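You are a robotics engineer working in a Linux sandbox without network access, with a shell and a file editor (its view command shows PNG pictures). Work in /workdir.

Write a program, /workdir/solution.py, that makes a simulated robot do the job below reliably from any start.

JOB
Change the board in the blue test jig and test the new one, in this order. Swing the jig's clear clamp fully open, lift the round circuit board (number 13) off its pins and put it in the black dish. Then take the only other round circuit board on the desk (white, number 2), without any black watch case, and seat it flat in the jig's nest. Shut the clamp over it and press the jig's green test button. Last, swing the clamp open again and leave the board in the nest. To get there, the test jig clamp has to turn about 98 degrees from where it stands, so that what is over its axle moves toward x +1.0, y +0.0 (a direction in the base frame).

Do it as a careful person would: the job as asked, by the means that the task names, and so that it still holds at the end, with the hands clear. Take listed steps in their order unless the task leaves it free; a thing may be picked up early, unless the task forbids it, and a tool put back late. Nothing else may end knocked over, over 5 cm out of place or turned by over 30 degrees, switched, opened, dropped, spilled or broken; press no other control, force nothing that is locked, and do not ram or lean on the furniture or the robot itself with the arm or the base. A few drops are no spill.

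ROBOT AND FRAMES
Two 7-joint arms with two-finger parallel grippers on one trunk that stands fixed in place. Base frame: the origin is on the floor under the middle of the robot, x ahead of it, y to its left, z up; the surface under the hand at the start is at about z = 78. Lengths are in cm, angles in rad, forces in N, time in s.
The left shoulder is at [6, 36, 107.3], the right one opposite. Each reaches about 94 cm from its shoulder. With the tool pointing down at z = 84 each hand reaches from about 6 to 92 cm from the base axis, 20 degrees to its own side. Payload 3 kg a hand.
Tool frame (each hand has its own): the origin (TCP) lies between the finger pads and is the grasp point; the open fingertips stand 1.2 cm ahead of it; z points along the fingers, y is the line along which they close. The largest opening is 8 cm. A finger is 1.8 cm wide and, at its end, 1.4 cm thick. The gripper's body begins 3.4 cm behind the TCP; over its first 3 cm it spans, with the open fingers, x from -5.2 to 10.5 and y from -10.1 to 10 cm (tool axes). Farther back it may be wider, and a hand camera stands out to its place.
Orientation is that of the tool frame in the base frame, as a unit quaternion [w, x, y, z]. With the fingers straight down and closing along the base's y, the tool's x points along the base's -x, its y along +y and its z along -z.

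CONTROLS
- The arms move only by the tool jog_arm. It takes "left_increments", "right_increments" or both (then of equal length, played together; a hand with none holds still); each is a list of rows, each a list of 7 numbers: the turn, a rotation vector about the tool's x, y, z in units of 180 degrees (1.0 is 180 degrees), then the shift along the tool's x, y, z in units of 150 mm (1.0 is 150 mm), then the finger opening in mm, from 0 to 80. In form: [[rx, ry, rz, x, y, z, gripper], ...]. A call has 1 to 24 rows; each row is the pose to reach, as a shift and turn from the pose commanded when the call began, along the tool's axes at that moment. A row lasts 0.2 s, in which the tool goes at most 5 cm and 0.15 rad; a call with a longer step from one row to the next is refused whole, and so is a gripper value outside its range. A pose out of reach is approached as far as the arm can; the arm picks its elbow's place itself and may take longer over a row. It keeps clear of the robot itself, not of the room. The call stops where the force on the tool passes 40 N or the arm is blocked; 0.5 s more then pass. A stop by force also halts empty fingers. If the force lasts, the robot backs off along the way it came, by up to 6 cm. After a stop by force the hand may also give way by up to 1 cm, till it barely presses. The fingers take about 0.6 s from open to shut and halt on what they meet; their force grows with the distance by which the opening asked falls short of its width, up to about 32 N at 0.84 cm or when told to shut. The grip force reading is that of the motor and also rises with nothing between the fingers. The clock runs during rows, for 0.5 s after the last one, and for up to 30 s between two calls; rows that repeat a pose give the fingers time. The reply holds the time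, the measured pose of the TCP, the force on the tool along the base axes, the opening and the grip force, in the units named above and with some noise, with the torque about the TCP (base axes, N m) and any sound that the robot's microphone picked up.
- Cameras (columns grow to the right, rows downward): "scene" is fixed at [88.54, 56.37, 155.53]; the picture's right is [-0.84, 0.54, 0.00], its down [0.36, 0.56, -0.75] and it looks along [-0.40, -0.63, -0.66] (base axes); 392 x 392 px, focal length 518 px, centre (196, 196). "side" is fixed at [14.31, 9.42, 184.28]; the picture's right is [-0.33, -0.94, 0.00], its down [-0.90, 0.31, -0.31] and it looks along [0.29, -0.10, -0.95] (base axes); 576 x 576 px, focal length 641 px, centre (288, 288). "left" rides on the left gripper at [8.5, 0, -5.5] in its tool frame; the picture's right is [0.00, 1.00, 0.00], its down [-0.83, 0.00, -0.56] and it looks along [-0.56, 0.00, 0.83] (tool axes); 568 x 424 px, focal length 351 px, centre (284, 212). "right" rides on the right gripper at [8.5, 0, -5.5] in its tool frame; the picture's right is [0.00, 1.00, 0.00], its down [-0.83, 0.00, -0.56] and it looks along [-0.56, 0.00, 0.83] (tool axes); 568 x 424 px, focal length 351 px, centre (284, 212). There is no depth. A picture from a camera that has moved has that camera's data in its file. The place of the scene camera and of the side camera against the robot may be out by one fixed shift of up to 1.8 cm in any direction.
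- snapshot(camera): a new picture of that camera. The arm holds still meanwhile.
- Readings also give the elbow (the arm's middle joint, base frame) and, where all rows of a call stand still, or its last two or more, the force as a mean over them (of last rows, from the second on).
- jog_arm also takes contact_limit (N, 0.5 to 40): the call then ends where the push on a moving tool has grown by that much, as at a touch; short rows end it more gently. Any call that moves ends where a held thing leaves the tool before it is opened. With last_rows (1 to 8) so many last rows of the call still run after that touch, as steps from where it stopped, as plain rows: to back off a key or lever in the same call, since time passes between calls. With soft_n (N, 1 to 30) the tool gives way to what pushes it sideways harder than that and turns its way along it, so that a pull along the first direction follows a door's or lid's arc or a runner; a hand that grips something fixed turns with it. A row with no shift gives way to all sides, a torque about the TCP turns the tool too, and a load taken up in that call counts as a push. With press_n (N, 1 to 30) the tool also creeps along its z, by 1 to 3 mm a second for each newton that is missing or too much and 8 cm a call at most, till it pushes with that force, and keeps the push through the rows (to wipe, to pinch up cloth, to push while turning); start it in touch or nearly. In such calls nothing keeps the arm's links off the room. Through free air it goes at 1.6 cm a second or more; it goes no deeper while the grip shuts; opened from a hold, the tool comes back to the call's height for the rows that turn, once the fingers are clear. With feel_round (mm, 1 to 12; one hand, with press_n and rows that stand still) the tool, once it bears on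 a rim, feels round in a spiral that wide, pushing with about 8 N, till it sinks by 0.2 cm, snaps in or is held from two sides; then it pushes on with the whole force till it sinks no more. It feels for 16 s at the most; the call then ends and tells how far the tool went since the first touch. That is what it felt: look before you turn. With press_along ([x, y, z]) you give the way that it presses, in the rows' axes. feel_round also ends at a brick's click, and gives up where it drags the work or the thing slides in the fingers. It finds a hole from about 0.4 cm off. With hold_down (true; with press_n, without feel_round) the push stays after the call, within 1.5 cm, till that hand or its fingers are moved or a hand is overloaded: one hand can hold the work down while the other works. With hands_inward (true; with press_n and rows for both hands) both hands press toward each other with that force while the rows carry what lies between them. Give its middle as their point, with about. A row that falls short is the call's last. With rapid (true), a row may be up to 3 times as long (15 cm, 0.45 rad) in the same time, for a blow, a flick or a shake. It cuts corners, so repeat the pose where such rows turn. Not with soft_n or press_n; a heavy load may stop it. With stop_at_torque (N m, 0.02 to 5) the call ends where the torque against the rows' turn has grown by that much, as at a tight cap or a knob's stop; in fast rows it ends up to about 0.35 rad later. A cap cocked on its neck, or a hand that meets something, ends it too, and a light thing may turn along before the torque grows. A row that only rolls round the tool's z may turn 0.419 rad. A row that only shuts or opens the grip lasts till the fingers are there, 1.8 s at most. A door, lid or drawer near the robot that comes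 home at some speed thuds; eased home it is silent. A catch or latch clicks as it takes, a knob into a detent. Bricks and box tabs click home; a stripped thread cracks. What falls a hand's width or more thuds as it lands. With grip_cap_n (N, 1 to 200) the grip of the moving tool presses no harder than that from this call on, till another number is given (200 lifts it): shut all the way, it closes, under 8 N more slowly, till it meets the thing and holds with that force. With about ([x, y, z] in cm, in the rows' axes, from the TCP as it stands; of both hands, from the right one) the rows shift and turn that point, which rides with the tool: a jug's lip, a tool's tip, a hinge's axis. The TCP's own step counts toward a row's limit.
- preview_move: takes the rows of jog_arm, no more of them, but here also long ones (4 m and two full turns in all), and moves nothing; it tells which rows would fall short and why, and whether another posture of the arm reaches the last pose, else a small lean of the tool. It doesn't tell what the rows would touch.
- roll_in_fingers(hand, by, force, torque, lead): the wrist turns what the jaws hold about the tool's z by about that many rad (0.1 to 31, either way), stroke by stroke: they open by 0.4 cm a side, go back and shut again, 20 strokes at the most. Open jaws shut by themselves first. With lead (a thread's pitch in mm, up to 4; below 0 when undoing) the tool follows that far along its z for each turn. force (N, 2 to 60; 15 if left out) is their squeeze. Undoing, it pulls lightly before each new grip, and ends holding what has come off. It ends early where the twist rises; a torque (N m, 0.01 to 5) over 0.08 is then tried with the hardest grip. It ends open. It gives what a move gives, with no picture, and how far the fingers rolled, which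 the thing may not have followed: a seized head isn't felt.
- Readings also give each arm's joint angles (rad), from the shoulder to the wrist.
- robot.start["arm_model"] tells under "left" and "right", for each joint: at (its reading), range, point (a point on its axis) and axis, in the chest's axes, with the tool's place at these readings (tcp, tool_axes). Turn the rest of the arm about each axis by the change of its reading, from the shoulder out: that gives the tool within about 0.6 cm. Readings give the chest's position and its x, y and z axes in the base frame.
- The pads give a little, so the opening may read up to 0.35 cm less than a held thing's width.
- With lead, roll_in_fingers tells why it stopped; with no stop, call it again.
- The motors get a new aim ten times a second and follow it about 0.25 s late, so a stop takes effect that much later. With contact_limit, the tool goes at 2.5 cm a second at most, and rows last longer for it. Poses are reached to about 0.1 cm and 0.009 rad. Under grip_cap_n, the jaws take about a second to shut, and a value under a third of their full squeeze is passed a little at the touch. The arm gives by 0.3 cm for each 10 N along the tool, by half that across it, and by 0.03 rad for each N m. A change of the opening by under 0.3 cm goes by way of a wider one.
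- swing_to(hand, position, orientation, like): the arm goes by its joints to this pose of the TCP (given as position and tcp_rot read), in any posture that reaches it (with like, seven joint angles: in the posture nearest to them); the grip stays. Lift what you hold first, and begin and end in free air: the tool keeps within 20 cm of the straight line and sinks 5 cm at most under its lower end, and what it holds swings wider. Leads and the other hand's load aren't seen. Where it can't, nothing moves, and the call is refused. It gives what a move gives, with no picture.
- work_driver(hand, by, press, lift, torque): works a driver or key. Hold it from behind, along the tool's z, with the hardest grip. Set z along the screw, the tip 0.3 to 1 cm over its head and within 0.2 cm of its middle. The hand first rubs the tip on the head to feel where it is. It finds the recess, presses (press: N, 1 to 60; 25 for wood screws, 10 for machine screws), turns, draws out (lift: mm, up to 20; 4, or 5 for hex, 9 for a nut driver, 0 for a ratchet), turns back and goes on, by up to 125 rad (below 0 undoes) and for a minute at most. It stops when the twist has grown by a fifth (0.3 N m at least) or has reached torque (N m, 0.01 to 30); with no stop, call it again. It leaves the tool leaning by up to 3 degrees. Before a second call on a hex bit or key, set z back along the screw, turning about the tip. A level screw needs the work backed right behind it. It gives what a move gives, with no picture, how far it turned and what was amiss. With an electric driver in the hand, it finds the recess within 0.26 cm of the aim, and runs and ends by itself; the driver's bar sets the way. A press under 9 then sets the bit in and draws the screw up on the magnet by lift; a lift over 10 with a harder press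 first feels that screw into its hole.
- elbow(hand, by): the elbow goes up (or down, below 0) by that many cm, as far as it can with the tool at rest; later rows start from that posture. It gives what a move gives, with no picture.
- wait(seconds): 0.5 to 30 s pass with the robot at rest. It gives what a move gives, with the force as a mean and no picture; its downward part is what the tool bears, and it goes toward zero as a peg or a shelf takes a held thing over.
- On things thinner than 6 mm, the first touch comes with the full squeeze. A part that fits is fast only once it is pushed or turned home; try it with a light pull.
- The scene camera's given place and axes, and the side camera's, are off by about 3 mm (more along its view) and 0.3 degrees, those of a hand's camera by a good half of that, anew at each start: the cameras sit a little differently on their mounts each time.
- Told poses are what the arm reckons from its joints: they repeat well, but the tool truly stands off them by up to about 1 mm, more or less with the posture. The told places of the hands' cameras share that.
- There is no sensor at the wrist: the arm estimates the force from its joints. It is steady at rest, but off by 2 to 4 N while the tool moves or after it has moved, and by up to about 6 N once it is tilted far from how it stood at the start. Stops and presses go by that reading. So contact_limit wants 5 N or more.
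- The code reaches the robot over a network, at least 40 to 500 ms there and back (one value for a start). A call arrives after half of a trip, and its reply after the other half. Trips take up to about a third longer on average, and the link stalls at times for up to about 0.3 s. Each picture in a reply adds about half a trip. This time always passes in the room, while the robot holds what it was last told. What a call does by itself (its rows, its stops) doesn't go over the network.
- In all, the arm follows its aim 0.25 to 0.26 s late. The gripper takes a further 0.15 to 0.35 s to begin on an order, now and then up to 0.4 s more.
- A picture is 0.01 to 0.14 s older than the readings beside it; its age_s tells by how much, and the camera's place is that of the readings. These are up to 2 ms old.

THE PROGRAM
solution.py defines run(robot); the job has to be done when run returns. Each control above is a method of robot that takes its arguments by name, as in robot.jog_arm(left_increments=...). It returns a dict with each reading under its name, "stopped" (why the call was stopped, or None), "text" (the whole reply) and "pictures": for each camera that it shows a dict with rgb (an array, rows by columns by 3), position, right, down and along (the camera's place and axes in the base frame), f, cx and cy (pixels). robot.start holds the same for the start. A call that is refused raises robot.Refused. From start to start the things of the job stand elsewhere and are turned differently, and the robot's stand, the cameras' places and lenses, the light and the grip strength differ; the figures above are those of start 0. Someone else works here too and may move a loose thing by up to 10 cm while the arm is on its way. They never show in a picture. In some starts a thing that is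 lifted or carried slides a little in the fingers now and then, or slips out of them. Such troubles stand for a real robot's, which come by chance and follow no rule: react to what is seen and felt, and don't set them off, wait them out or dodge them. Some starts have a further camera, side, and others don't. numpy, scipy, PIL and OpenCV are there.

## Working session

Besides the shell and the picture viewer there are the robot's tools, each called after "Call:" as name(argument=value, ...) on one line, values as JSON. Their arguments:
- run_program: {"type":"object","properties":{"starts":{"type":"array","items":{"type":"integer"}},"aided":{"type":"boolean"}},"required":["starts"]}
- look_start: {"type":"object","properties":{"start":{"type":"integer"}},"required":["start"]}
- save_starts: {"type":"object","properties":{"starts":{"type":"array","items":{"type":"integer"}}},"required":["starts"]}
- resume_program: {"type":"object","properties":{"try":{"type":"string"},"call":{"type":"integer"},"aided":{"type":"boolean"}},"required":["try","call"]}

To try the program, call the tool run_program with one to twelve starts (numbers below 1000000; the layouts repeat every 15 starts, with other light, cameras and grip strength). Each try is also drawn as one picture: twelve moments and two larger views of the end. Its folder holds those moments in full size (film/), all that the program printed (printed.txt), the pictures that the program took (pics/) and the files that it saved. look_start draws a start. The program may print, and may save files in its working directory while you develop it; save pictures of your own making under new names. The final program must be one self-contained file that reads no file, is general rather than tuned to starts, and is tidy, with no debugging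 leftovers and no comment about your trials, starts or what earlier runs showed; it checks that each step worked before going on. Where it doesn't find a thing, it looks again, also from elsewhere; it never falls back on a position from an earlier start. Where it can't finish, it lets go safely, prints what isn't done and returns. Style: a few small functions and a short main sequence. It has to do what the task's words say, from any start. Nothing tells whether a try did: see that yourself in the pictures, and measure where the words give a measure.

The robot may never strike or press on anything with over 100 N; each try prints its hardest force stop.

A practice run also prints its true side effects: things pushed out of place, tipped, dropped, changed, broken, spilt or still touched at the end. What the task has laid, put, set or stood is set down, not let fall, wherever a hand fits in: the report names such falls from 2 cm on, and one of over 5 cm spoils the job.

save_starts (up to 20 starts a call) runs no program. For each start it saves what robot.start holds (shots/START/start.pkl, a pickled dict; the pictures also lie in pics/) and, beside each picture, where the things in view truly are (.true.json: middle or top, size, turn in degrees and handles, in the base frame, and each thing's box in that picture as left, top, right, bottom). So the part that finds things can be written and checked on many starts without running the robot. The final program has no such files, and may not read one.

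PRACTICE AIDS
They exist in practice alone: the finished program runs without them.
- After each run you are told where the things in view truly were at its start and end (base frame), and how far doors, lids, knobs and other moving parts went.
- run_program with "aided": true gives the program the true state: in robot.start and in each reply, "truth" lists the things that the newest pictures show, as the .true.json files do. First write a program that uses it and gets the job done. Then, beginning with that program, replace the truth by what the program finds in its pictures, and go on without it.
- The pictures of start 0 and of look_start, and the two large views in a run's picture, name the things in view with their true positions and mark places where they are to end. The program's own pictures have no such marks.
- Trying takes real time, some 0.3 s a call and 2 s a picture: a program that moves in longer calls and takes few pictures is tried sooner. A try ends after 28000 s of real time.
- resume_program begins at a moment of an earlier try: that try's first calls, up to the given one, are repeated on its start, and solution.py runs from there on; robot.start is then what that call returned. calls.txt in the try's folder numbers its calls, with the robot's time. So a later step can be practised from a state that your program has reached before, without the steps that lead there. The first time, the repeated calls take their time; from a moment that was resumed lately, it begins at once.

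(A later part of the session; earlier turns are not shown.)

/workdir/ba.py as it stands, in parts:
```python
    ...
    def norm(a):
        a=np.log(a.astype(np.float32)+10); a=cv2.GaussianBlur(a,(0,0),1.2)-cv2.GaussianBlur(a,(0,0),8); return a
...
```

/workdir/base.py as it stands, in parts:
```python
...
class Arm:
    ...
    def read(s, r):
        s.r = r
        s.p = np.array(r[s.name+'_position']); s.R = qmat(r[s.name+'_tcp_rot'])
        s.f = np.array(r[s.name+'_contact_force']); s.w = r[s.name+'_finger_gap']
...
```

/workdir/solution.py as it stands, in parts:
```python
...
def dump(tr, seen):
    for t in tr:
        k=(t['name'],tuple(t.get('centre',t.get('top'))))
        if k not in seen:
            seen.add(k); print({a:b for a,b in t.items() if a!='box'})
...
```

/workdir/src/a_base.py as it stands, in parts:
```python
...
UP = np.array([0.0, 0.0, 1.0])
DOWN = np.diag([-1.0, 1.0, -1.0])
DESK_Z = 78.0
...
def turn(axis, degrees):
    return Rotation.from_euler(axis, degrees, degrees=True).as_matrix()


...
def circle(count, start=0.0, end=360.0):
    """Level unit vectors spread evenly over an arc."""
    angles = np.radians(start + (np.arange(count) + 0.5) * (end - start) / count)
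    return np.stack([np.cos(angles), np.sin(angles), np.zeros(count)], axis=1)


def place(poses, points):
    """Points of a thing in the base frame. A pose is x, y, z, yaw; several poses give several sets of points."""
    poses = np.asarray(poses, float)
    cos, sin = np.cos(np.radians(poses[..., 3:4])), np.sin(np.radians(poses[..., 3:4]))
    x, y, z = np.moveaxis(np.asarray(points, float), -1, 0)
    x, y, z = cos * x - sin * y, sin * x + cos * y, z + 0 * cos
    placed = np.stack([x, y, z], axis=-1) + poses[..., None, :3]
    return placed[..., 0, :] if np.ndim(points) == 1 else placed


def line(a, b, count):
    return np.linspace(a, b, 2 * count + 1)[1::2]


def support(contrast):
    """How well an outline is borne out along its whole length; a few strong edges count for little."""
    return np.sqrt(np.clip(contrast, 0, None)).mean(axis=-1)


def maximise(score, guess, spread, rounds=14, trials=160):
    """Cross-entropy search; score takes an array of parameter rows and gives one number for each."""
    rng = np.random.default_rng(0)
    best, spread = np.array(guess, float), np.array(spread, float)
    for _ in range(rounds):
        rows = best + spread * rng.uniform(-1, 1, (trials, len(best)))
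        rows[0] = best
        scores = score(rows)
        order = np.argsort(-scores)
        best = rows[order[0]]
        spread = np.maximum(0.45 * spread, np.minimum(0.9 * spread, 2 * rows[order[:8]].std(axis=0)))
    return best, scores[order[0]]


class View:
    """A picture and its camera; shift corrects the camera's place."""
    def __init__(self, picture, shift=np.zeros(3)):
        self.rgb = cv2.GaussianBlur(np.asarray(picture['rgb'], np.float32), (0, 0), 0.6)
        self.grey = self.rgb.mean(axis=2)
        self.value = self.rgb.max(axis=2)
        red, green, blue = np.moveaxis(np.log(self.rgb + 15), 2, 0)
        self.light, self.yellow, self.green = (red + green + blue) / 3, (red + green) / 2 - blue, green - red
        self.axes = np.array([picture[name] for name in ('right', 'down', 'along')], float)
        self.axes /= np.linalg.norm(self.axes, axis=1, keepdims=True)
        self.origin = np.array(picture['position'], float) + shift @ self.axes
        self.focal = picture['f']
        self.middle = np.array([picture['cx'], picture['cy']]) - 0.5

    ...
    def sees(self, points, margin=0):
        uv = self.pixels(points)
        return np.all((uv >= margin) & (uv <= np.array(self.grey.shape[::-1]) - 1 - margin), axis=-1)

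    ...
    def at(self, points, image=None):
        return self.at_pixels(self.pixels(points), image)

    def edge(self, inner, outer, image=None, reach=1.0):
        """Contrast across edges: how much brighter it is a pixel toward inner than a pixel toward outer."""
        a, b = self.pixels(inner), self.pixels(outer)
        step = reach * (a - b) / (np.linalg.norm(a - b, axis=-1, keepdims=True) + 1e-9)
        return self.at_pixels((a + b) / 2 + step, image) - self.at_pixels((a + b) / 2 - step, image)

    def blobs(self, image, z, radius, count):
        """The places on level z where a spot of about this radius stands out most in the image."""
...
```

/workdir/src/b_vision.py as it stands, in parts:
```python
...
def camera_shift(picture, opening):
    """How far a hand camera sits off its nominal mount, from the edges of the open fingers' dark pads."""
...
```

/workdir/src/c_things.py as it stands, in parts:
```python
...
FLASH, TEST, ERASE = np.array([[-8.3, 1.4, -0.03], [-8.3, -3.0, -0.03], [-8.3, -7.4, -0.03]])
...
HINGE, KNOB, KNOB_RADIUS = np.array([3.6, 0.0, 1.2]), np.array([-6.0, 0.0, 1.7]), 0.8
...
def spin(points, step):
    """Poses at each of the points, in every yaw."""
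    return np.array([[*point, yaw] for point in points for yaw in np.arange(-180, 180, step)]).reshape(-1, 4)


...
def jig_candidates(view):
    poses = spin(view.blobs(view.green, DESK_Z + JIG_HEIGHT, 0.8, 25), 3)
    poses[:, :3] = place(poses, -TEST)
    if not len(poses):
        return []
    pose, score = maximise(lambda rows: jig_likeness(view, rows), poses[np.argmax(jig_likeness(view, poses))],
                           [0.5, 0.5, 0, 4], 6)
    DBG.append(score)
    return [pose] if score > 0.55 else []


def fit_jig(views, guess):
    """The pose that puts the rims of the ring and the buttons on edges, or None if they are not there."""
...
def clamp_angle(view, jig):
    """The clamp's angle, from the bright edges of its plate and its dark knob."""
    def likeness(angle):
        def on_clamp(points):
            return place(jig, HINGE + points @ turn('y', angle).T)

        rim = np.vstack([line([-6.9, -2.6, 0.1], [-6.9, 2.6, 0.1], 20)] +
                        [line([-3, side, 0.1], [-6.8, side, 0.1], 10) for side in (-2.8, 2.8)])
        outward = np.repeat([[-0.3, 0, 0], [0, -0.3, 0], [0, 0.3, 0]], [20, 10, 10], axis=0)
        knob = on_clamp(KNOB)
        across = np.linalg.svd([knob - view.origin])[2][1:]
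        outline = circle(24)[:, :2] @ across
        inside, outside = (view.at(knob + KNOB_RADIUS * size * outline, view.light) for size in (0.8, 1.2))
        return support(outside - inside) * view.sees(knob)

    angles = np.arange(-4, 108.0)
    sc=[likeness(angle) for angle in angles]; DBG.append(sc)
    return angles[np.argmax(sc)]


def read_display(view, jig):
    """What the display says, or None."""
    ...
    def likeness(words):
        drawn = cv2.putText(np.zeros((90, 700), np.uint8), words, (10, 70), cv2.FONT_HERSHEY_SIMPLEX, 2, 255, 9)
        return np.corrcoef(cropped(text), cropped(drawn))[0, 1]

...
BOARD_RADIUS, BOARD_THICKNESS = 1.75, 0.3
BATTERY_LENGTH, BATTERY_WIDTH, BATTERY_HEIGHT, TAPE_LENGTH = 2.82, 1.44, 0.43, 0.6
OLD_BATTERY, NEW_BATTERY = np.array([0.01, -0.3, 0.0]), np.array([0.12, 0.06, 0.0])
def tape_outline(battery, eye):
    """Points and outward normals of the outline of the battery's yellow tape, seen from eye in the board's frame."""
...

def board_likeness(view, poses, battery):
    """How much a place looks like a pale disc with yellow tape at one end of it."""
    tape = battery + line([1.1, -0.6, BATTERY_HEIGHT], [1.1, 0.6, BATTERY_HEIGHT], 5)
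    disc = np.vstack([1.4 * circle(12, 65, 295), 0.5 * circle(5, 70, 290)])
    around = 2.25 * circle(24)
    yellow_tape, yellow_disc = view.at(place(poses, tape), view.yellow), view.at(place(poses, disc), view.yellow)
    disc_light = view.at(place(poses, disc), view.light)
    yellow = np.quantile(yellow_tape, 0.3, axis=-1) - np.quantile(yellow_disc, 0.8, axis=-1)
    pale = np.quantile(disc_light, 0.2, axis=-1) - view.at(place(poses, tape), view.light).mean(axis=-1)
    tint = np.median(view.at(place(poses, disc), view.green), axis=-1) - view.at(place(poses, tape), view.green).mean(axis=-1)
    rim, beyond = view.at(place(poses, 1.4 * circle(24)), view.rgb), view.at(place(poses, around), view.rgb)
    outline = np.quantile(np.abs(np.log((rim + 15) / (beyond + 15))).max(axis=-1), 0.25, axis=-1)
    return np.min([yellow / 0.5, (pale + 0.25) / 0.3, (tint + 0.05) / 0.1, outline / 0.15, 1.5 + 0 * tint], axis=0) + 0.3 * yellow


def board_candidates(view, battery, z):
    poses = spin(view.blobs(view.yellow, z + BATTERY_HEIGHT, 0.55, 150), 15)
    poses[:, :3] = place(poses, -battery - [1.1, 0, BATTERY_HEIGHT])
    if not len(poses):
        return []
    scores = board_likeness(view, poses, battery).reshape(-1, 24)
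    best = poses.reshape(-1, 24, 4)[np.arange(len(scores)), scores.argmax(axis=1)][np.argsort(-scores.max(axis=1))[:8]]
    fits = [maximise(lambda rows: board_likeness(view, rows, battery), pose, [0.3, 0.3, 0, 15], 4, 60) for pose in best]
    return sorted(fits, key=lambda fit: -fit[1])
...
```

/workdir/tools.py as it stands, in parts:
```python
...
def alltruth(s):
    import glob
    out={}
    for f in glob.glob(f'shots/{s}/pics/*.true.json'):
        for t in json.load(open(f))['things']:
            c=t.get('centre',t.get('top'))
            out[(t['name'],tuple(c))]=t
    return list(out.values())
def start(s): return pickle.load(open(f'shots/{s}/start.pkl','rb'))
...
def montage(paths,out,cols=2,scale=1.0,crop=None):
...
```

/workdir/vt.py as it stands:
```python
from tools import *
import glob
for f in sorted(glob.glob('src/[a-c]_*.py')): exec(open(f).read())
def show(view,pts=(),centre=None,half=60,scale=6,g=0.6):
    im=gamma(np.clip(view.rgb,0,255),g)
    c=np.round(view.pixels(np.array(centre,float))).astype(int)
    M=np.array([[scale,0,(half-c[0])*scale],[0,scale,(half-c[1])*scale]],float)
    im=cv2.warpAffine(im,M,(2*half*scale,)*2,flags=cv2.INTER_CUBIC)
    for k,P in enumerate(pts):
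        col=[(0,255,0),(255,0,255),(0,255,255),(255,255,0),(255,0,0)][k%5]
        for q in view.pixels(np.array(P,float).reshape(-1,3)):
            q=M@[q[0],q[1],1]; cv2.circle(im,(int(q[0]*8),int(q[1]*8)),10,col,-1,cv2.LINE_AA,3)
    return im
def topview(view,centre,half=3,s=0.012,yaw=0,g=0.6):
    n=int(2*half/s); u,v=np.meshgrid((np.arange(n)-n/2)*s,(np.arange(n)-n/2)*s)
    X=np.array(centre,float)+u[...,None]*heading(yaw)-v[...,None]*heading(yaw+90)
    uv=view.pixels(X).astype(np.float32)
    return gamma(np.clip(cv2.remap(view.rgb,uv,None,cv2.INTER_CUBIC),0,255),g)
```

View /workdir/pics/m.png

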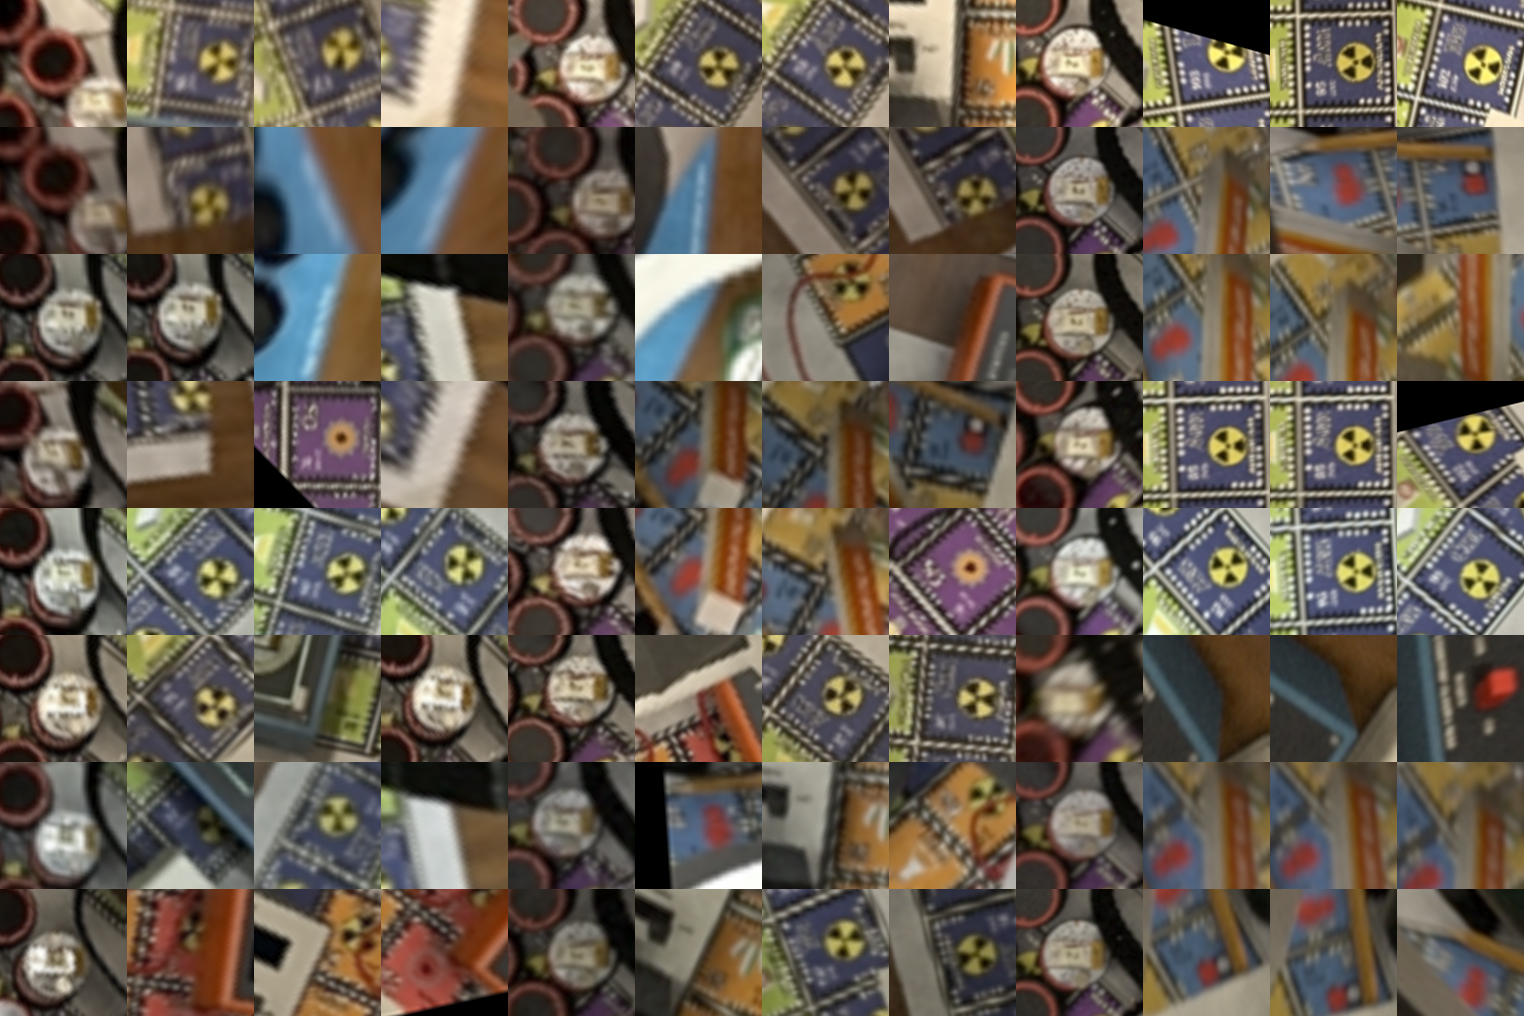

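```bash
cd /workdir; python3 - <<'EOF'
s=open('src/a_base.py').read()
s=s.replace("""        self.light, self.yellow, self.green = (red + green + blue) / 3, (red + green) / 2 - blue, green - red
""","""        white = blue >= np.quantile(blue, 0.93)
        self.light, self.yellow, self.green = (channel - np.median(channel[white]) for channel in (
            (red + green + blue) / 3, (red + green) / 2 - blue, green - red))
""")
open('src/a_base.py','w').write(s)
s=open('src/c_things.py').read()
a=s.index('def board_likeness'); b=s.index('def board_candidates')
s=s[:a]+'''def board_likeness(view, poses, battery, parts=False):
    """How much a place looks like a white disc with yellow tape at one end of it."""
    tape = place(poses, battery + line([1.1, -0.6, BATTERY_HEIGHT], [1.1, 0.6, BATTERY_HEIGHT], 5))
    disc = place(poses, np.vstack([1.4 * circle(12, 60, 300), 0.6 * circle(6, 60, 300)]))
    yellow = view.at(disc, view.yellow)
    taped = np.quantile(view.at(tape, view.yellow), 0.3, axis=-1) - np.quantile(yellow, 0.7, axis=-1)
    colour = np.quantile(np.hypot(yellow, view.at(disc, view.green)), 0.75, axis=-1)
    light = np.quantile(view.at(disc, view.light), 0.2, axis=-1)
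    rim, beyond = (np.log(view.at(place(poses, radius * circle(24)), view.rgb) + 15) for radius in (1.45, 2.15))
    outline = np.quantile(np.abs(rim - beyond).max(axis=-1), 0.25, axis=-1)
    if parts: return np.array([taped,colour,light,outline])
    parts = np.array([taped / 0.3, (0.4 - colour) / 0.2, (light + 1.3) / 0.6, outline / 0.15])
    return parts.min(axis=0).clip(None, 1) + 0.1 * parts.clip(None, 3).sum(axis=0)


'''+s[b:]
s=s.replace("0.55, 150)","0.55, 400)")
open('src/c_things.py','w').write(s)
EOF
cat > t7.py <<'EOF'
from vt import *
np.set_printoptions(precision=2,suppress=True)
ims=[]
for s in range(0,15):
    st=start(s);J=[t['top'] for t in alltruth(s) if t['name']=='test jig nest'][0]
    B=np.array([t['centre'] for t in alltruth(s) if t['name']=='circuit board' and t['centre'][2]<81][0]); o=''
    for c in ('scene','side','right'):
        v=View(st['pictures'][c]); f=board_candidates(v,NEW_BATTERY,79.4)
        d=[np.linalg.norm(p[:2]-B[:2])<4 for p,_ in f]; near=[np.linalg.norm(p[:2]-J[:2])<8 for p,_ in f]
        tr=[x for x,k in zip(f,d) if k]; fa=[x for x,k,n in zip(f,d,near) if not k and not n]
        o+=f"| {c[:2]} {'%.2f'%tr[0][1]+str(board_likeness(v,tr[0][0],NEW_BATTERY,1)) if tr else ('--' if v.sees(B) else '  ')} ({fa[0][1]:.2f}) "
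        ims.append(topview(v,tr[0][0][:3] if tr else B,3.5,0.07,tr[0][0][3] if tr else 132,g=0.8))
        ims.append(topview(v,fa[0][0][:3],3.5,0.07,fa[0][0][3],g=0.8))
    print(s,o)
montage(ims,'pics/m.png',12)
EOF
python3 t7.py
```

```text
0 | sc 1.78[ 0.49  0.07 -0.38  0.74] (1.73) | si 1.61[ 0.51  0.22 -0.43  0.89] (1.63) | ri 1.86[ 0.67  0.08 -0.23  0.74] (1.69) 
1 | sc 1.79[ 0.47  0.11 -0.21  0.52] (1.65) | si 1.73[ 0.44  0.09 -0.52  0.62] (1.61) | ri 1.78[ 0.54  0.09 -0.45  0.47] (1.67) 
2 | sc 1.72[ 0.4   0.06 -0.58  0.72] (1.78) | si 1.47[ 0.28  0.12 -0.79  0.61] (1.63) | ri 1.88[ 0.7   0.08 -0.21  0.7 ] (1.73) 
3 | sc 1.77[ 0.36  0.04 -0.28  0.49] (1.75) | si 1.76[ 0.48  0.1  -0.41  0.53] (1.62) | ri 1.80[ 0.55  0.09 -0.36  0.63] (1.67) 
4 | sc 1.86[ 0.67  0.05 -0.32  0.84] (1.76) | si 1.55[ 0.28  0.11 -0.71  0.84] (1.64) | ri 1.86[ 0.69  0.08 -0.29  0.53] (1.70) 
5 | sc 1.82[ 0.55  0.05 -0.29  0.64] (1.66) | si 1.78[0.33 0.1  0.04 0.8 ] (1.51) | ri 1.76[ 0.49  0.1  -0.42  0.63] (1.68) 
6 | sc 1.79[ 0.52  0.08 -0.4   0.86] (1.77) | si 1.74[ 0.48  0.09 -0.56  1.1 ] (1.68) | ri 1.81[ 0.6   0.1  -0.34  0.59] (1.71) 
7 | sc 1.81[ 0.58  0.05 -0.42  0.84] (1.72) | si 1.79[ 0.34  0.02 -0.18  0.52] (1.76) | ri 1.80[ 0.52  0.08 -0.3   0.45] (1.75) 
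8 | sc 1.86[ 0.62  0.06 -0.19  0.89] (1.78) | si 1.69[ 0.5   0.2  -0.56  1.18] (1.58) | ri 1.84[ 0.61  0.08 -0.23  0.6 ] (1.72) 
9 | sc 1.85[ 0.75  0.07 -0.47  0.81] (1.64) | si 1.71[ 0.48  0.1  -0.68  0.62] (1.67) | ri 1.77[ 0.6   0.11 -0.54  0.71] (1.61) 
10 | sc 1.81[ 0.53  0.07 -0.3   0.68] (1.75) | si 1.76[ 0.61  0.1  -0.65  0.59] (1.58) | ri 1.75[ 0.41  0.08 -0.37  0.73] (1.58) 
11 | sc 1.66[ 0.27  0.03 -0.32  0.7 ] (1.73) | si 1.64[ 0.37  0.12 -0.71  0.91] (1.65) | ri 1.88[ 0.68  0.08 -0.16  0.81] (1.83) 
12 | sc 1.77[ 0.33  0.04 -0.25  0.87] (1.73) | si 1.44[ 0.36  0.12 -0.82  0.66] (1.49) | ri 1.87[ 0.64  0.08 -0.16  0.55] (1.71) 
13 | sc 1.76[ 0.36  0.07 -0.28  0.45] (1.70) | si 1.78[ 0.66  0.15 -0.48  0.64] (1.72) | ri 1.83[ 0.71  0.1  -0.46  0.51] (1.68) 
14 | sc 1.79[ 0.55  0.07 -0.45  0.54] (1.80) | si 1.67[ 0.39  0.13 -0.68  0.84] (1.62) | ri 1.84[ 0.6   0.07 -0.26  0.72] (1.74) 
```

View /workdir/pics/m.png

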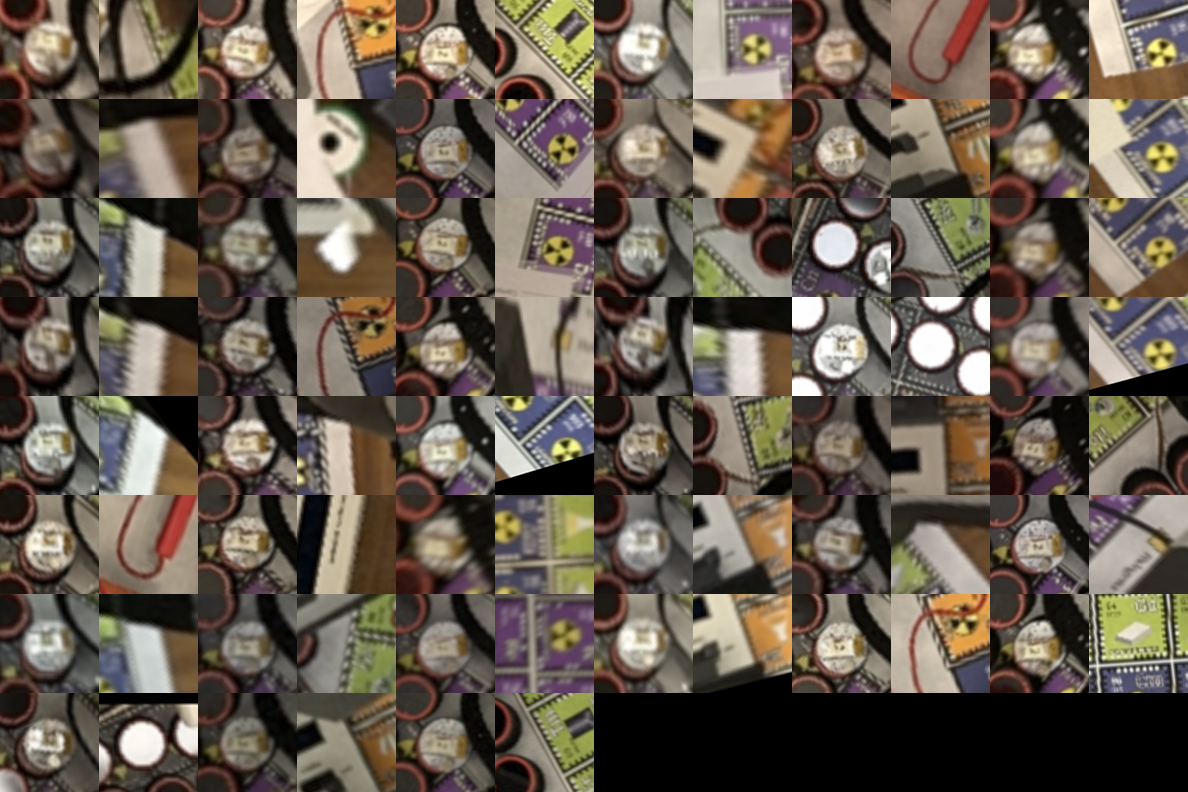

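```bash
cd /workdir; python3 - <<'EOF'
s=open('src/c_things.py').read()
a=s.index('def board_likeness')
s=s[:a]+'''def board_likeness(view, poses, battery, parts=False):
    """How much a place looks like a white disc with a strip of amber tape at one end of it; 1 or more is a match."""
    def sample(image, points):
        return view.at(place(poses, points), image)

    tape = battery + line([1.1, -0.6, BATTERY_HEIGHT], [1.1, 0.6, BATTERY_HEIGHT], 5)
    disc = np.vstack([1.4 * circle(12, 50, 310), 0.6 * circle(6, 70, 290)])
    yellow, tape_yellow = sample(view.yellow, disc), sample(view.yellow, tape)
    taped = np.quantile(tape_yellow, 0.3, axis=-1) - np.quantile(yellow, 0.85, axis=-1)
    hue = sample(view.green, tape).mean(axis=-1) / np.maximum(tape_yellow.mean(axis=-1), 0.1)
    tint = np.quantile(np.hypot(yellow, sample(view.green, disc)), 0.75, axis=-1)
    light = np.quantile(sample(view.light, disc), 0.2, axis=-1)
    rim, beyond = (np.log(sample(view.rgb, radius * circle(24)) + 15) for radius in (1.45, 2.15))
    outline = np.quantile(np.abs(rim - beyond).max(axis=-1), 0.25, axis=-1)
    if parts: return np.array([taped,hue,tint,light,outline])
    parts = np.array([taped / 0.25, (0.35 - np.abs(hue + 0.25)) / 0.17, (0.35 - tint) / 0.17, (light + 1.5) / 0.6, outline / 0.12])
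    return parts.min(axis=0).clip(None, 1) + 0.1 * (parts.clip(None, 3) - 1).sum(axis=0)


def board_contrast(view, poses, battery, reach):
    """Contrast along the disc's rim and along the tape's outline."""
    eye = (view.origin - np.reshape(poses, (-1, 4))[0, :3]) @ turn('z', np.reshape(poses, (-1, 4))[0, 3])
    points, normals = tape_outline(battery, eye)
    inner, outer = (place(poses, (BOARD_RADIUS + side) * circle(60)) for side in (-0.01, 0.01))
    rim = np.maximum(view.edge(inner, outer, view.light, reach), 0) - view.edge(inner, outer, view.yellow, reach)
    return rim, view.edge(place(poses, points - normals / 100), place(poses, points + normals / 100), view.yellow, reach)


def fit_board(views, guess, battery, depth=0.0):
    """The pose that best puts a board's outlines on edges, and how well they are borne out."""
    def score(poses, reach):
        return np.mean([support(part) for view in views for part in board_contrast(view, poses, battery, reach)], axis=0)

    pose, _ = maximise(lambda rows: score(rows, 2), guess, [0.4, 0.4, depth, 12], 5, 250)
    pose, _ = maximise(lambda rows: score(rows, 1), pose, [0.1, 0.1, depth / 2, 4], 9, 100)
    return pose, np.min([np.quantile(part, 0.3) for part in board_contrast(views[0], pose, battery, 1.5)])


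def board_candidates(view, battery, z):
    poses = spin(view.blobs(view.yellow, z + BATTERY_HEIGHT, 0.55, 400), 15)
    poses[:, :3] = place(poses, -battery - [1.1, 0, BATTERY_HEIGHT])
    if not len(poses):
        return []
    scores = board_likeness(view, poses, battery).reshape(-1, 24)
    best = poses.reshape(-1, 24, 4)[np.arange(len(scores)), scores.argmax(axis=1)][np.argsort(-scores.max(axis=1))[:8]]
    fits = [maximise(lambda rows: board_likeness(view, rows, battery), pose, [0.3, 0.3, 0, 15], 4, 60) for pose in best]
    return sorted(fits, key=lambda fit: -fit[1])


# ---------------------------------------------------------------- the dish
# Its pose is the middle of its rim.

DISH_RADIUS, DISH_HEIGHT, DISH_DEPTH = 4.4, 2.4, 2.0


def dish_likeness(view, poses):
    """How clearly a black disc of the dish's size stands out, all round, from what lies about it."""
    def sample(points):
        return np.log(view.at(place(poses, points), view.value) + 15)

    inside = np.quantile(sample(np.vstack([radius * circle(20) for radius in (2.9, 3.8)])), 0.7, axis=-1)
    contrast = sample(5.2 * circle(36)) - np.maximum(sample(3.8 * circle(36)), inside[..., None])
    return support(np.minimum(contrast, 0.5)) / 0.7


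def dish_candidates(view):
    poses = spin(view.blobs(-np.log(view.value + 15), DESK_Z + DISH_HEIGHT, DISH_RADIUS, 15), 360)
    fits = [maximise(lambda rows: dish_likeness(view, rows), pose, [1.5, 1.5, 0, 0], 5, 60) for pose in poses]
    return sorted(fits, key=lambda fit: -fit[1])


def fit_dish(view, guess):
    def contrast(poses, reach):
        inner, outer = (place(poses, (DISH_RADIUS + side) * circle(72)) for side in (-0.01, 0.01))
        return view.edge(outer, inner, np.log(view.value + 15), reach)

    pose, _ = maximise(lambda rows: support(contrast(rows, 3)), guess, [0.7, 0.7, 0, 0], 8)
    return pose, np.quantile(contrast(pose,4),0.25)
DBG=[]
'''
open('src/c_things.py','w').write(s)
EOF
cat > t7.py <<'EOF'
from vt import *
np.set_printoptions(precision=2,suppress=True)
ims=[]
for s in range(0,15):
    st=start(s);J=[t['top'] for t in alltruth(s) if t['name']=='test jig nest'][0]
    D=np.array([t['centre'] for t in alltruth(s) if t['name']=='parts dish'][0])
    B=np.array([t['centre'] for t in alltruth(s) if t['name']=='circuit board' and t['centre'][2]<81][0]); o=''
    for c in ('scene','side','right'):
        v=View(st['pictures'][c]); f=board_candidates(v,NEW_BATTERY,79.4)
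        f=[x+(fit_board([v],x[0],NEW_BATTERY)[1],) for x in f]
        d=[np.linalg.norm(p[:2]-B[:2])<4 for p,_,_ in f]; near=[np.linalg.norm(p[:2]-J[:2])<8 for p,_,_ in f]
        tr=[x for x,k in zip(f,d) if k]; fa=[x for x,k,n in zip(f,d,near) if not k and not n]
        o+=f"| {c[:2]} {'%.2f %.2f'%tr[0][1:]+' h%.2f'%board_likeness(v,tr[0][0],NEW_BATTERY,1)[1] if tr else ('--' if v.sees(B) else '  ')} ({fa[0][1]:.2f} {max(x[2] for x in fa):.2f}) "
    o+=' D'
    for c in ('scene','side','left'):
        v=View(st['pictures'][c]); f=dish_candidates(v)
        d=[np.linalg.norm(p[:2]-D[:2])<4 for p,_ in f]
        tr=[x for x,k in zip(f,d) if k]; fa=[x for x,k in zip(f,d) if not k]
        o+=f"| {'%.2f'%tr[0][1] if tr else ('--' if v.sees(D) else '  ')} ({fa[0][1]:.2f}) "
    print(s,o)
EOF
python3 t7.py
```

```text
0 | sc 1.49 0.37 h-0.34 (1.41 0.04) | si 1.11 0.40 h-0.40 (1.21 0.07) | ri 1.61 0.49 h-0.28 (1.35 0.04)  D| -- (0.88) | 1.01 (0.85) |    (0.69) 
1 | sc 1.47 0.29 h-0.38 (1.35 0.00) | si 1.40 0.33 h-0.39 (1.46 0.03) | ri 1.47 0.41 h-0.36 (1.43 0.02)  D| 0.98 (0.78) | 1.01 (0.70) | 1.01 (0.64) 
2 | sc 1.40 0.32 h-0.36 (1.45 0.05) | si 1.29 0.30 h-0.39 (1.30 0.04) | ri 1.65 0.48 h-0.26 (1.44 0.05)  D| 0.77 (0.69) | 1.01 (0.72) |    (0.61) 
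3 | sc 1.40 0.23 h-0.43 (1.38 0.05) | si 1.44 0.37 h-0.38 (1.25 0.05) | ri 1.52 0.37 h-0.33 (1.34 0.00)  D| 0.88 (0.92) | 1.01 (0.71) | -- (0.68) 
4 | sc 1.63 0.44 h-0.26 (1.31 0.13) | si 1.29 0.22 h-0.38 (1.18 0.06) | ri 1.62 0.48 h-0.28 (1.42 0.00)  D| 0.78 (0.75) | 1.01 (0.75) |    (0.61) 
5 | sc 1.57 0.36 h-0.30 (1.41 0.07) | si 1.20 -0.02 h-0.30 (1.32 0.02) | ri 1.47 0.35 h-0.33 (1.34 0.03)  D| 0.78 (0.66) | 0.80 (0.76) |    (0.75) 
6 | sc 1.51 0.40 h-0.32 (1.39 0.04) | si 1.44 0.43 h-0.35 (1.39 0.06) | ri 1.54 0.45 h-0.30 (1.48 -0.00)  D| 0.79 (0.69) | 1.01 (0.71) |    (0.66) 
7 | sc 1.54 0.35 h-0.30 (1.39 0.01) | si 1.52 0.22 h-0.30 (1.34 0.04) | ri 1.51 0.33 h-0.32 (1.40 0.02)  D| 0.90 (0.73) | 1.01 (0.83) | 0.93 (0.69) 
8 | sc 1.60 0.42 h-0.29 (1.36 0.04) | si 1.30 0.43 h-0.38 (1.20 0.08) | ri 1.57 0.43 h-0.30 (1.43 0.00)  D| 0.81 (0.62) | 1.01 (0.69) |    (0.70) 
9 | sc 1.61 0.46 h-0.28 (1.35 0.05) | si 1.39 0.37 h-0.37 (1.32 0.02) | ri 1.49 0.32 h-0.33 (1.41 0.10)  D| 0.84 (0.70) | 1.01 (0.86) |    (0.76) 
10 | sc 1.50 0.38 h-0.36 (1.34 0.03) | si 1.50 0.47 h-0.31 (1.24 0.06) | ri 1.45 0.22 h-0.34 (1.33 0.02)  D| 0.95 (0.77) | 1.01 (0.81) |    (0.71) 
11 | sc 1.38 0.16 h-0.40 (1.43 0.07) | si 1.35 0.32 h-0.37 (1.22 0.02) | ri 1.64 0.44 h-0.26 (1.63 0.18)  D| 0.90 (0.79) | 1.01 (0.71) |    (0.67) 
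12 | sc 1.47 0.24 h-0.31 (1.38 0.06) | si 1.32 0.31 h-0.36 (1.17 -0.00) | ri 1.60 0.37 h-0.29 (1.40 0.05)  D| 0.95 (0.76) | 1.01 (0.86) |    (0.72) 
13 | sc 1.42 0.24 h-0.41 (1.40 0.07) | si 1.50 0.43 h-0.30 (1.41 0.04) | ri 1.56 0.41 h-0.28 (1.40 0.03)  D| 0.82 (0.71) | 1.01 (0.85) |    (0.75) 
14 | sc 1.51 0.37 h-0.33 (1.35 0.01) | si 1.36 0.34 h-0.36 (1.45 0.03) | ri 1.58 0.40 h-0.28 (1.35 -0.00)  D| 0.99 (0.89) | 1.01 (0.86) |    (0.71) 
```

```bash
cd /workdir; python3 -c "
from tools import *
import glob
S={}
def add(T,J):
  for t in T:
    if 'foot_top_z' in t: S[t['name']]=(np.round(np.array(t['centre'][:2])-J[:2],0).tolist(),t['size'],t['foot_top_z'][1])
for s in range(15):
  T=alltruth(s); J=np.array([t['top'] for t in T if t['name']=='test jig nest'][0]); add(T,J)
for k,v in S.items(): print(k,v)
print([ (s,[t['centre'][:2] for t in alltruth(s) if t['name']=='parts dish'][0]) for s in range(15)])
montage(['shots/5/pics/000_side.png','shots/12/pics/000_side.png','shots/8/pics/000_side.png'],'pics/m.png',3)
"
```

```text
circuit board ([8.0, -32.0], [3.5, 3.5, 0.8], 79.9)
parts dish ([-25.0, 4.0], [8.9, 8.7, 2.4], 80.4)
charger ([-10.0, 20.0], [25.0, 12.5, 3.4], 81.4)
wristwatch ([0.0, -32.0], [5.8, 2.8, 4.3], 82.4)
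twin-tip probe ([1.0, 23.0], [12.3, 1.8, 1.2], 79.2)
test jig ([-5.0, -3.0], [15.0, 20.0, 5.8], 83.8)
watch case ([8.0, -32.0], [3.9, 3.9, 1.0], 79.1)
[(0, [30.3, -4.6]), (1, [43.0, 21.2]), (2, [31.1, 1.1]), (3, [40.5, 25.8]), (4, [26.1, -13.3]), (5, [32.1, -3.7]), (6, [28.3, 1.9]), (7, [42.0, 19.2]), (8, [35.8, -7.3]), (9, [34.0, 7.3]), (10, [35.0, 28.1]), (11, [36.8, -5.6]), (12, [31.6, -4.8]), (13, [36.5, -1.1]), (14, [41.4, 20.1])]
```

View /workdir/pics/m.png

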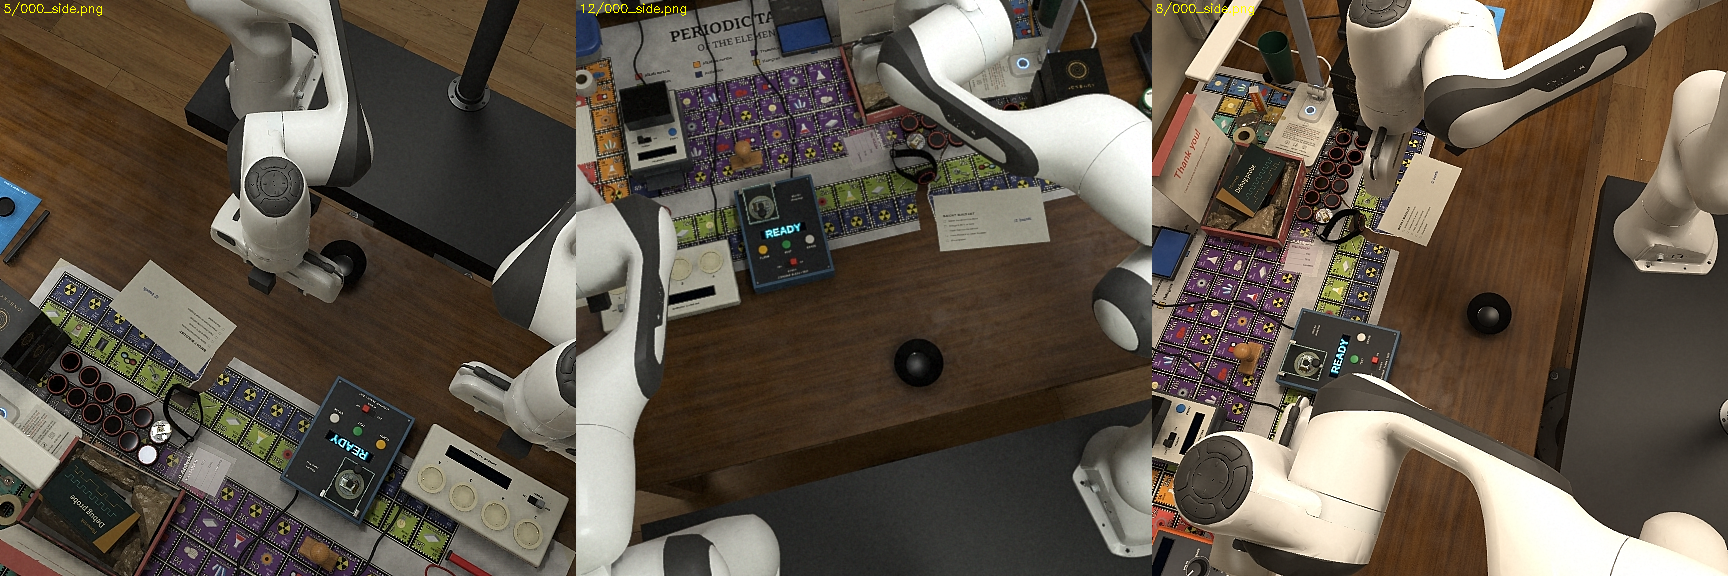

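```bash
cd /workdir; python3 - <<'EOF'
s=open('src/a_base.py').read()
a=s.index('def place('); b=s.index('def line(')
s=s[:a]+'''def axes_of(poses):
    return Rotation.from_euler('ZYX', poses[..., 3:], degrees=True).as_matrix()


def place(poses, points):
    """Points of a thing in the base frame, for one pose or many. A pose is x, y, z, yaw, pitch, roll."""
    placed = np.atleast_2d(points) @ np.swapaxes(axes_of(poses), -1, -2) + poses[..., None, :3]
    return placed[..., 0, :] if np.ndim(points) == 1 else placed


'''+s[b:]
s=s.replace("""    best, spread = np.array(guess, float), np.array(spread, float)
""","""    best, spread = np.array(guess, float), np.pad(np.array(spread, float), (0, len(guess) - len(spread)))
""")
open('src/a_base.py','w').write(s)

s=open('src/c_things.py').read()
s=s.replace("np.array([[*point, yaw] for point in points for yaw in np.arange(-180, 180, step)]).reshape(-1, 4)","np.array([[*point, yaw, 0, 0] for point in points for yaw in np.arange(-180, 180, step)]).reshape(-1, 6)")
s=s.replace("""    poses[:, :3] = place(poses, -TEST)
    if not len(poses):
        return []
""","""    if not len(poses):
        return []
    poses[:, :3] = place(poses, -TEST)
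""")
s=s.replace("""    DBG.append(score)
    return [pose] if score > 0.55 else []""","""    return [(pose, score)] if score > 0.6 else []""")
s=s.replace("""    eye = (view.origin - np.reshape(poses, (-1, 4))[0, :3]) @ turn('z', np.reshape(poses, (-1, 4))[0, 3])
    points, normals = tape_outline(battery, eye)""","""    first = np.atleast_2d(poses)[0]
    points, normals = tape_outline(battery, (view.origin - first[:3]) @ axes_of(first))""")
a=s.index('def board_candidates'); b=s.index('# ---------------------------------------------------------------- the dish')
s=s[:a]+'''def board_candidates(view, battery, z):
    poses = spin(view.blobs(view.yellow, z + BATTERY_HEIGHT, 0.55, 400), 15)
    if not len(poses):
        return []
    poses[:, :3] = place(poses, -battery - [1.1, 0, BATTERY_HEIGHT])
    scores = board_likeness(view, poses, battery).reshape(-1, 24)
    best = poses.reshape(-1, 24, 6)[np.arange(len(scores)), scores.argmax(axis=1)][np.argsort(-scores.max(axis=1))[:8]]
    rough = [maximise(lambda rows: board_likeness(view, rows, battery), pose, [0.3, 0.3, 0, 15], 4, 60) for pose in best]
    fits = [fit_board([view], pose, battery) for pose, score in rough if score > 0.8]
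    return [(pose, score) for pose, score in fits if score > 0.12]


'''+s[b:]
s=s.replace("hue + 0.25","hue + 0.32")
s=s.replace("    return sorted(fits, key=lambda fit: -fit[1])\n","    return [(pose, score) for pose, score in fits if score > 0.75]\n")
s=s.replace("""    sc=[likeness(angle) for angle in angles]; DBG.append(sc)
    return angles[np.argmax(sc)]""","""    return max(angles, key=likeness)""")
s=s.replace("DBG=[]\n","")
open('src/c_things.py','w').write(s)
EOF
cat > src/d_hand.py <<'EOF'


# ---------------------------------------------------------------- the hands

LEAN = 18.0
FINGER_EDGE = np.array([0.9, 0.0, 1.2])
TRAVEL_Z = DESK_Z + 17.0


class Unfinished(Exception):
    """The job cannot go on."""


def leaning(yaw, lean):
    """Tool axes with the fingers down and the wrist leaning back from the heading yaw, toward the camera."""
    return turn('z', yaw) @ turn('y', -lean) @ DOWN


class Hand:
    def __init__(self, robot, name):
        self.robot, self.name = robot, name
        self.read(robot.start)
        self.gap = min(self.opening, 8.0)
        self.shift = camera_shift(robot.start['pictures'][name], self.opening)

    def read(self, reply):
        w, x, y, z = reply[self.name + '_tcp_rot']
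        self.position = np.array(reply[self.name + '_position'], float)
        self.axes = Rotation.from_quat([x, y, z, w]).as_matrix()
        self.opening = reply[self.name + '_finger_gap']

    def follow(self, poses, **options):
        """Goes through the poses, one row each; tells whether nothing stopped the hand."""
        for first in range(0, len(poses), 24):
            rows = [[*Rotation.from_matrix(self.axes.T @ axes).as_rotvec() / np.pi,
                     *(position - self.position) @ self.axes / 15, 10 * self.gap]
                    for position, axes in poses[first:first + 24]]
            reply = self.robot.jog_arm(**{self.name + '_increments': np.array(rows).tolist()}, **options)
            self.read(reply)
            if reply['stopped']:
                return False
        return True

    def move(self, position, axes=None, step=3.5, rest=2, **options):
        """Goes in a straight line and rests there; tells whether the hand got there."""
        swing = Rotation.from_matrix(np.eye(3) if axes is None else self.axes.T @ axes).as_rotvec()
        count = int(max(np.linalg.norm(position - self.position) / step, np.linalg.norm(swing) / 0.12)) + 1
        poses = [(self.position + share * (position - self.position), self.axes @ Rotation.from_rotvec(share * swing).as_matrix())
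                 for share in np.minimum(np.arange(1, count + rest + 1) / count, 1)]
        return self.follow(poses, **options) and np.linalg.norm(position - self.position) < 0.7

    def settle(self, position, axes, within=0.03):
        """Moves, and corrects what the arm falls short by."""
        for _ in range(4):
            if not self.move(position, axes, step=1.5):
                return False
            if np.linalg.norm(position - self.position) < within:
                break
        return True

    def travel(self, position, axes, height=TRAVEL_Z):
        """Goes up, across and down."""
        if np.linalg.norm((position - self.position)[:2]) > 8:
            if self.position[2] < height - 0.5:
                self.move(np.append(self.position[:2], height), rest=0)
            if position[2] < height - 0.5:
                self.move(np.append(position[:2], height), axes, rest=0)
        return self.move(position, axes)

    def grip(self, gap, **options):
        """Sets the fingers and waits till they stand still."""
        self.gap = gap
        for _ in range(4):
            before = self.opening
            self.move(self.position, rest=3, **options)
            if abs(self.opening - gap) < 0.08 or abs(self.opening - before) < 0.03:
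                break

    def view(self):
        return View(self.robot.snapshot(camera=self.name)['pictures'][self.name], self.shift)

    def look(self, target, yaw, elevation, distance):
        """A picture of the target, taken along the heading yaw."""
        axes = leaning(yaw, 56 - elevation)
        self.travel(target - axes @ (CAMERA_PLACE + distance * CAMERA_AXES[2]), axes)
        return self.view()

    def park(self):
        side = 1 if self.name == 'left' else -1
        self.travel(np.array([48.0, 36.0 * side, DESK_Z + 28]), DOWN)
EOF
cat > src/z_dev.py <<'EOF'


import pickle, time
REC=[]; TRUTH=[None]
np.set_printoptions(precision=2,suppress=True,linewidth=200)
def T(name,key='centre'):
    return [(t.get(key,t.get('top')),t.get('yaw'),t.get('tilt',t.get('now'))) for t in (TRUTH[0] or []) if t['name']==name]
class Spy:
    def __init__(s,robot): s.r=robot; s.start=robot.start; s.Refused=robot.Refused; s.last=robot.start
    def jog_arm(s,**k):
        r=s.r.jog_arm(**k); s.last=r; TRUTH[0]=r.get('truth')
        if r['stopped']: print('   [stop t=%.0f]'%r['clock'],r['stopped'][:90])
        for l in r['text'].split('\n'):
            if l.startswith('heard') or 'short' in l[:200]: print('   [t=%.0f]'%r['clock'],l[:120])
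        return r
    def snapshot(s,camera):
        import sys
        r=s.r.snapshot(camera=camera); TRUTH[0]=r.get('truth')
        f=sys._getframe(1); tag=[]
        while f and len(tag)<5: tag.append(f.f_code.co_name); f=f.f_back
        REC.append(dict(pic=r['pictures'][camera],cam=camera,truth=r.get('truth'),tag='<'.join(t for t in tag if t not in('view','look','run','<module>')),
            last={k:v for k,v in s.last.items() if k not in('pictures','text','truth','arm_model')}))
        return r
    def __getattr__(s,n): return getattr(s.r,n)
_run=run
def run(robot):
    try: _run(Spy(robot))
    finally: pickle.dump(dict(rec=REC,start={k:v for k,v in robot.start.items()}),open('rec.pkl','wb'))
EOF
cat > src/e_job.py <<'EOF'


def run(robot):
    L,R=Hand(robot,'left'),Hand(robot,'right')
    R.park()
    best=lambda c:max(c,key=lambda x:x[1])[0]
    jig=best([c for n,p in robot.start['pictures'].items() for c in jig_candidates(View(p))])
    def look_jig(H,jig,el=68):
        v=H.look(place(jig,[-2,-1.5,0]),jig[3],el,21); jig=fit_jig([v],best(jig_candidates(v)))
        a=clamp_angle(v,jig); print('jig',jig,a,read_display(v,jig),T('test jig nest'),T('test jig clamp')); return jig,a,v
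    def swing(jig,a0,a1):
        def pose(a):
            ax=leaning(jig[3],15-0.25*a)
            return place(jig,HINGE+turn('y',a)@KNOB)-0.35*ax[:,2],ax
        p,ax=pose(a0); L.gap=3.5
        L.travel(p+4*UP,ax); L.settle(p,ax,0.1); L.grip(0,grip_cap_n=4); print('knob',L.opening)
        L.follow([pose(a) for a in np.r_[np.linspace(a0,a1,23)[1:],a1,a1]]); print('knob',L.opening)
        L.grip(3.0); L.move(L.position+5*UP); L.gap=8
    jig,a,v=look_jig(L,jig); swing(jig,a,101)
    jig,a,v=look_jig(L,jig)
    old,sc=max(board_candidates(v,OLD_BATTERY,jig[2]),key=lambda c:c[1]); print('old',old,sc)
    ax=leaning(old[3]-90,LEAN); p=place(old,OLD_BATTERY+[0,0.62,0.15])-ax@FINGER_EDGE
    L.gap=3.8; L.travel(p+3.5*UP,ax); v=L.view(); print(fit_board([v],old,OLD_BATTERY))
    L.settle(p+0.8*UP,ax); print(L.move(p,ax,step=0.2,contact_limit=7),L.position-p); L.grip(0,grip_cap_n=15); print(L.opening)
    off=L.position-old[:3]
    L.move(L.position+3.5*UP,step=0.7); L.view()
    views=[View(robot.snapshot(camera=c)['pictures'][c]) for c in ('scene','side')]
    dish=best([c for v in views for c in dish_candidates(v)]); print('dish',dish,T('parts dish'))
    L.move(dish[:3]+off+[0,0,5.5]); dish,sc=fit_dish(L.view(),best(dish_candidates(L.view()))); print('dish',dish,sc)
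    L.move(dish[:3]+off+[0,0,0.5]); L.view()
    print(L.move(dish[:3]+off+[0,0,-0.85],step=0.2,contact_limit=6),L.position-off,T('circuit board')); L.view()
    L.grip(L.opening+0.4); L.move(L.position+4*UP); L.gap=8
    v=L.look(dish[:3],0,72,20); print('in dish',board_candidates(v,OLD_BATTERY,DESK_Z+0.7),T('circuit board'))
    L.park()
    v=R.look(np.array([70,-20,79.]),0,65,33); new=best(board_candidates(v,NEW_BATTERY,79.4))
    v1=R.look(new[:3],new[3]-180,72,18); new=best(board_candidates(v1,NEW_BATTERY,79.4))
    v2=R.look(new[:3],new[3]-180+45,60,17); new,sc=fit_board([v1,v2],new,NEW_BATTERY,0.6); print('new',new,sc,T('circuit board'))
    ax=leaning(new[3]-180,LEAN); p=place(new,[-0.1,NEW_BATTERY[1],0.15])-ax@FINGER_EDGE
    R.gap=2.3; R.travel(p+3.5*UP,ax); v=R.view(); print(fit_board([v],new,NEW_BATTERY))
    R.settle(p+0.8*UP,ax); print(R.move(p,ax,step=0.2,contact_limit=7),R.position-p); R.view(); R.grip(0,grip_cap_n=15); print(R.opening); R.view()
    off=(new[:3]-R.position)@R.axes; print('off',off)
    R.move(R.position+7.5*UP,step=1); R.view()
    ax=leaning(jig[3],LEAN)
    R.move(place(jig,[-11,-3,3])-ax@off,ax,rest=3); R.view()
    R.move(place(jig,[-5,0,7])-ax@off,ax,rest=3); v1=R.view()
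    R.move(place(jig,[0,0,4])-ax@off,ax,rest=3); v2=R.view()
    jig=fit_jig([v1,v2],jig); print('jig',jig)
    R.settle(place(jig,[0,0,1.5])-ax@off,ax); R.view()
    R.settle(place(jig,[0,0,0.5])-ax@off,ax); R.view(); print(R.position+R.axes@off-jig[:3],T('circuit board'))
    R.move(place(jig,[0,0,0.05])-ax@off,ax,step=0.15); R.view(); print(R.position+R.axes@off-jig[:3],T('circuit board'))
    R.grip(R.opening+0.5); R.view(); print(T('circuit board')); R.move(R.position+4*UP,step=1); R.view(); R.gap=8
    look_jig(R,jig,55)
    R.park()
    jig,a,v=look_jig(L,jig); swing(jig,a,-1.5)
    jig,a,v=look_jig(L,jig)
    L.gap=0; ax=leaning(jig[3],0); p=place(jig,TEST)+1.2*UP
    L.travel(p+4*UP,ax); L.settle(p+0.5*UP,ax,0.1); print(L.move(p-0.45*UP,step=0.12,contact_limit=9),L.position-p,T('test jig test button'))
    L.move(p+3*UP); 
    for i in range(6): L.look(place(jig,[-2,-1.5,0]),jig[3],68,21)
EOF
cat > b.sh <<'EOF'
#!/bin/bash
cd /workdir; if [ "$1" = final ]; then cat src/[a-y]_*.py > solution.py; else cat src/[a-z]_*.py > solution.py; fi; python3 -m py_compile solution.py && wc -l solution.py
EOF
chmod +x b.sh; ./b.sh
```

```text
518 solution.py
```

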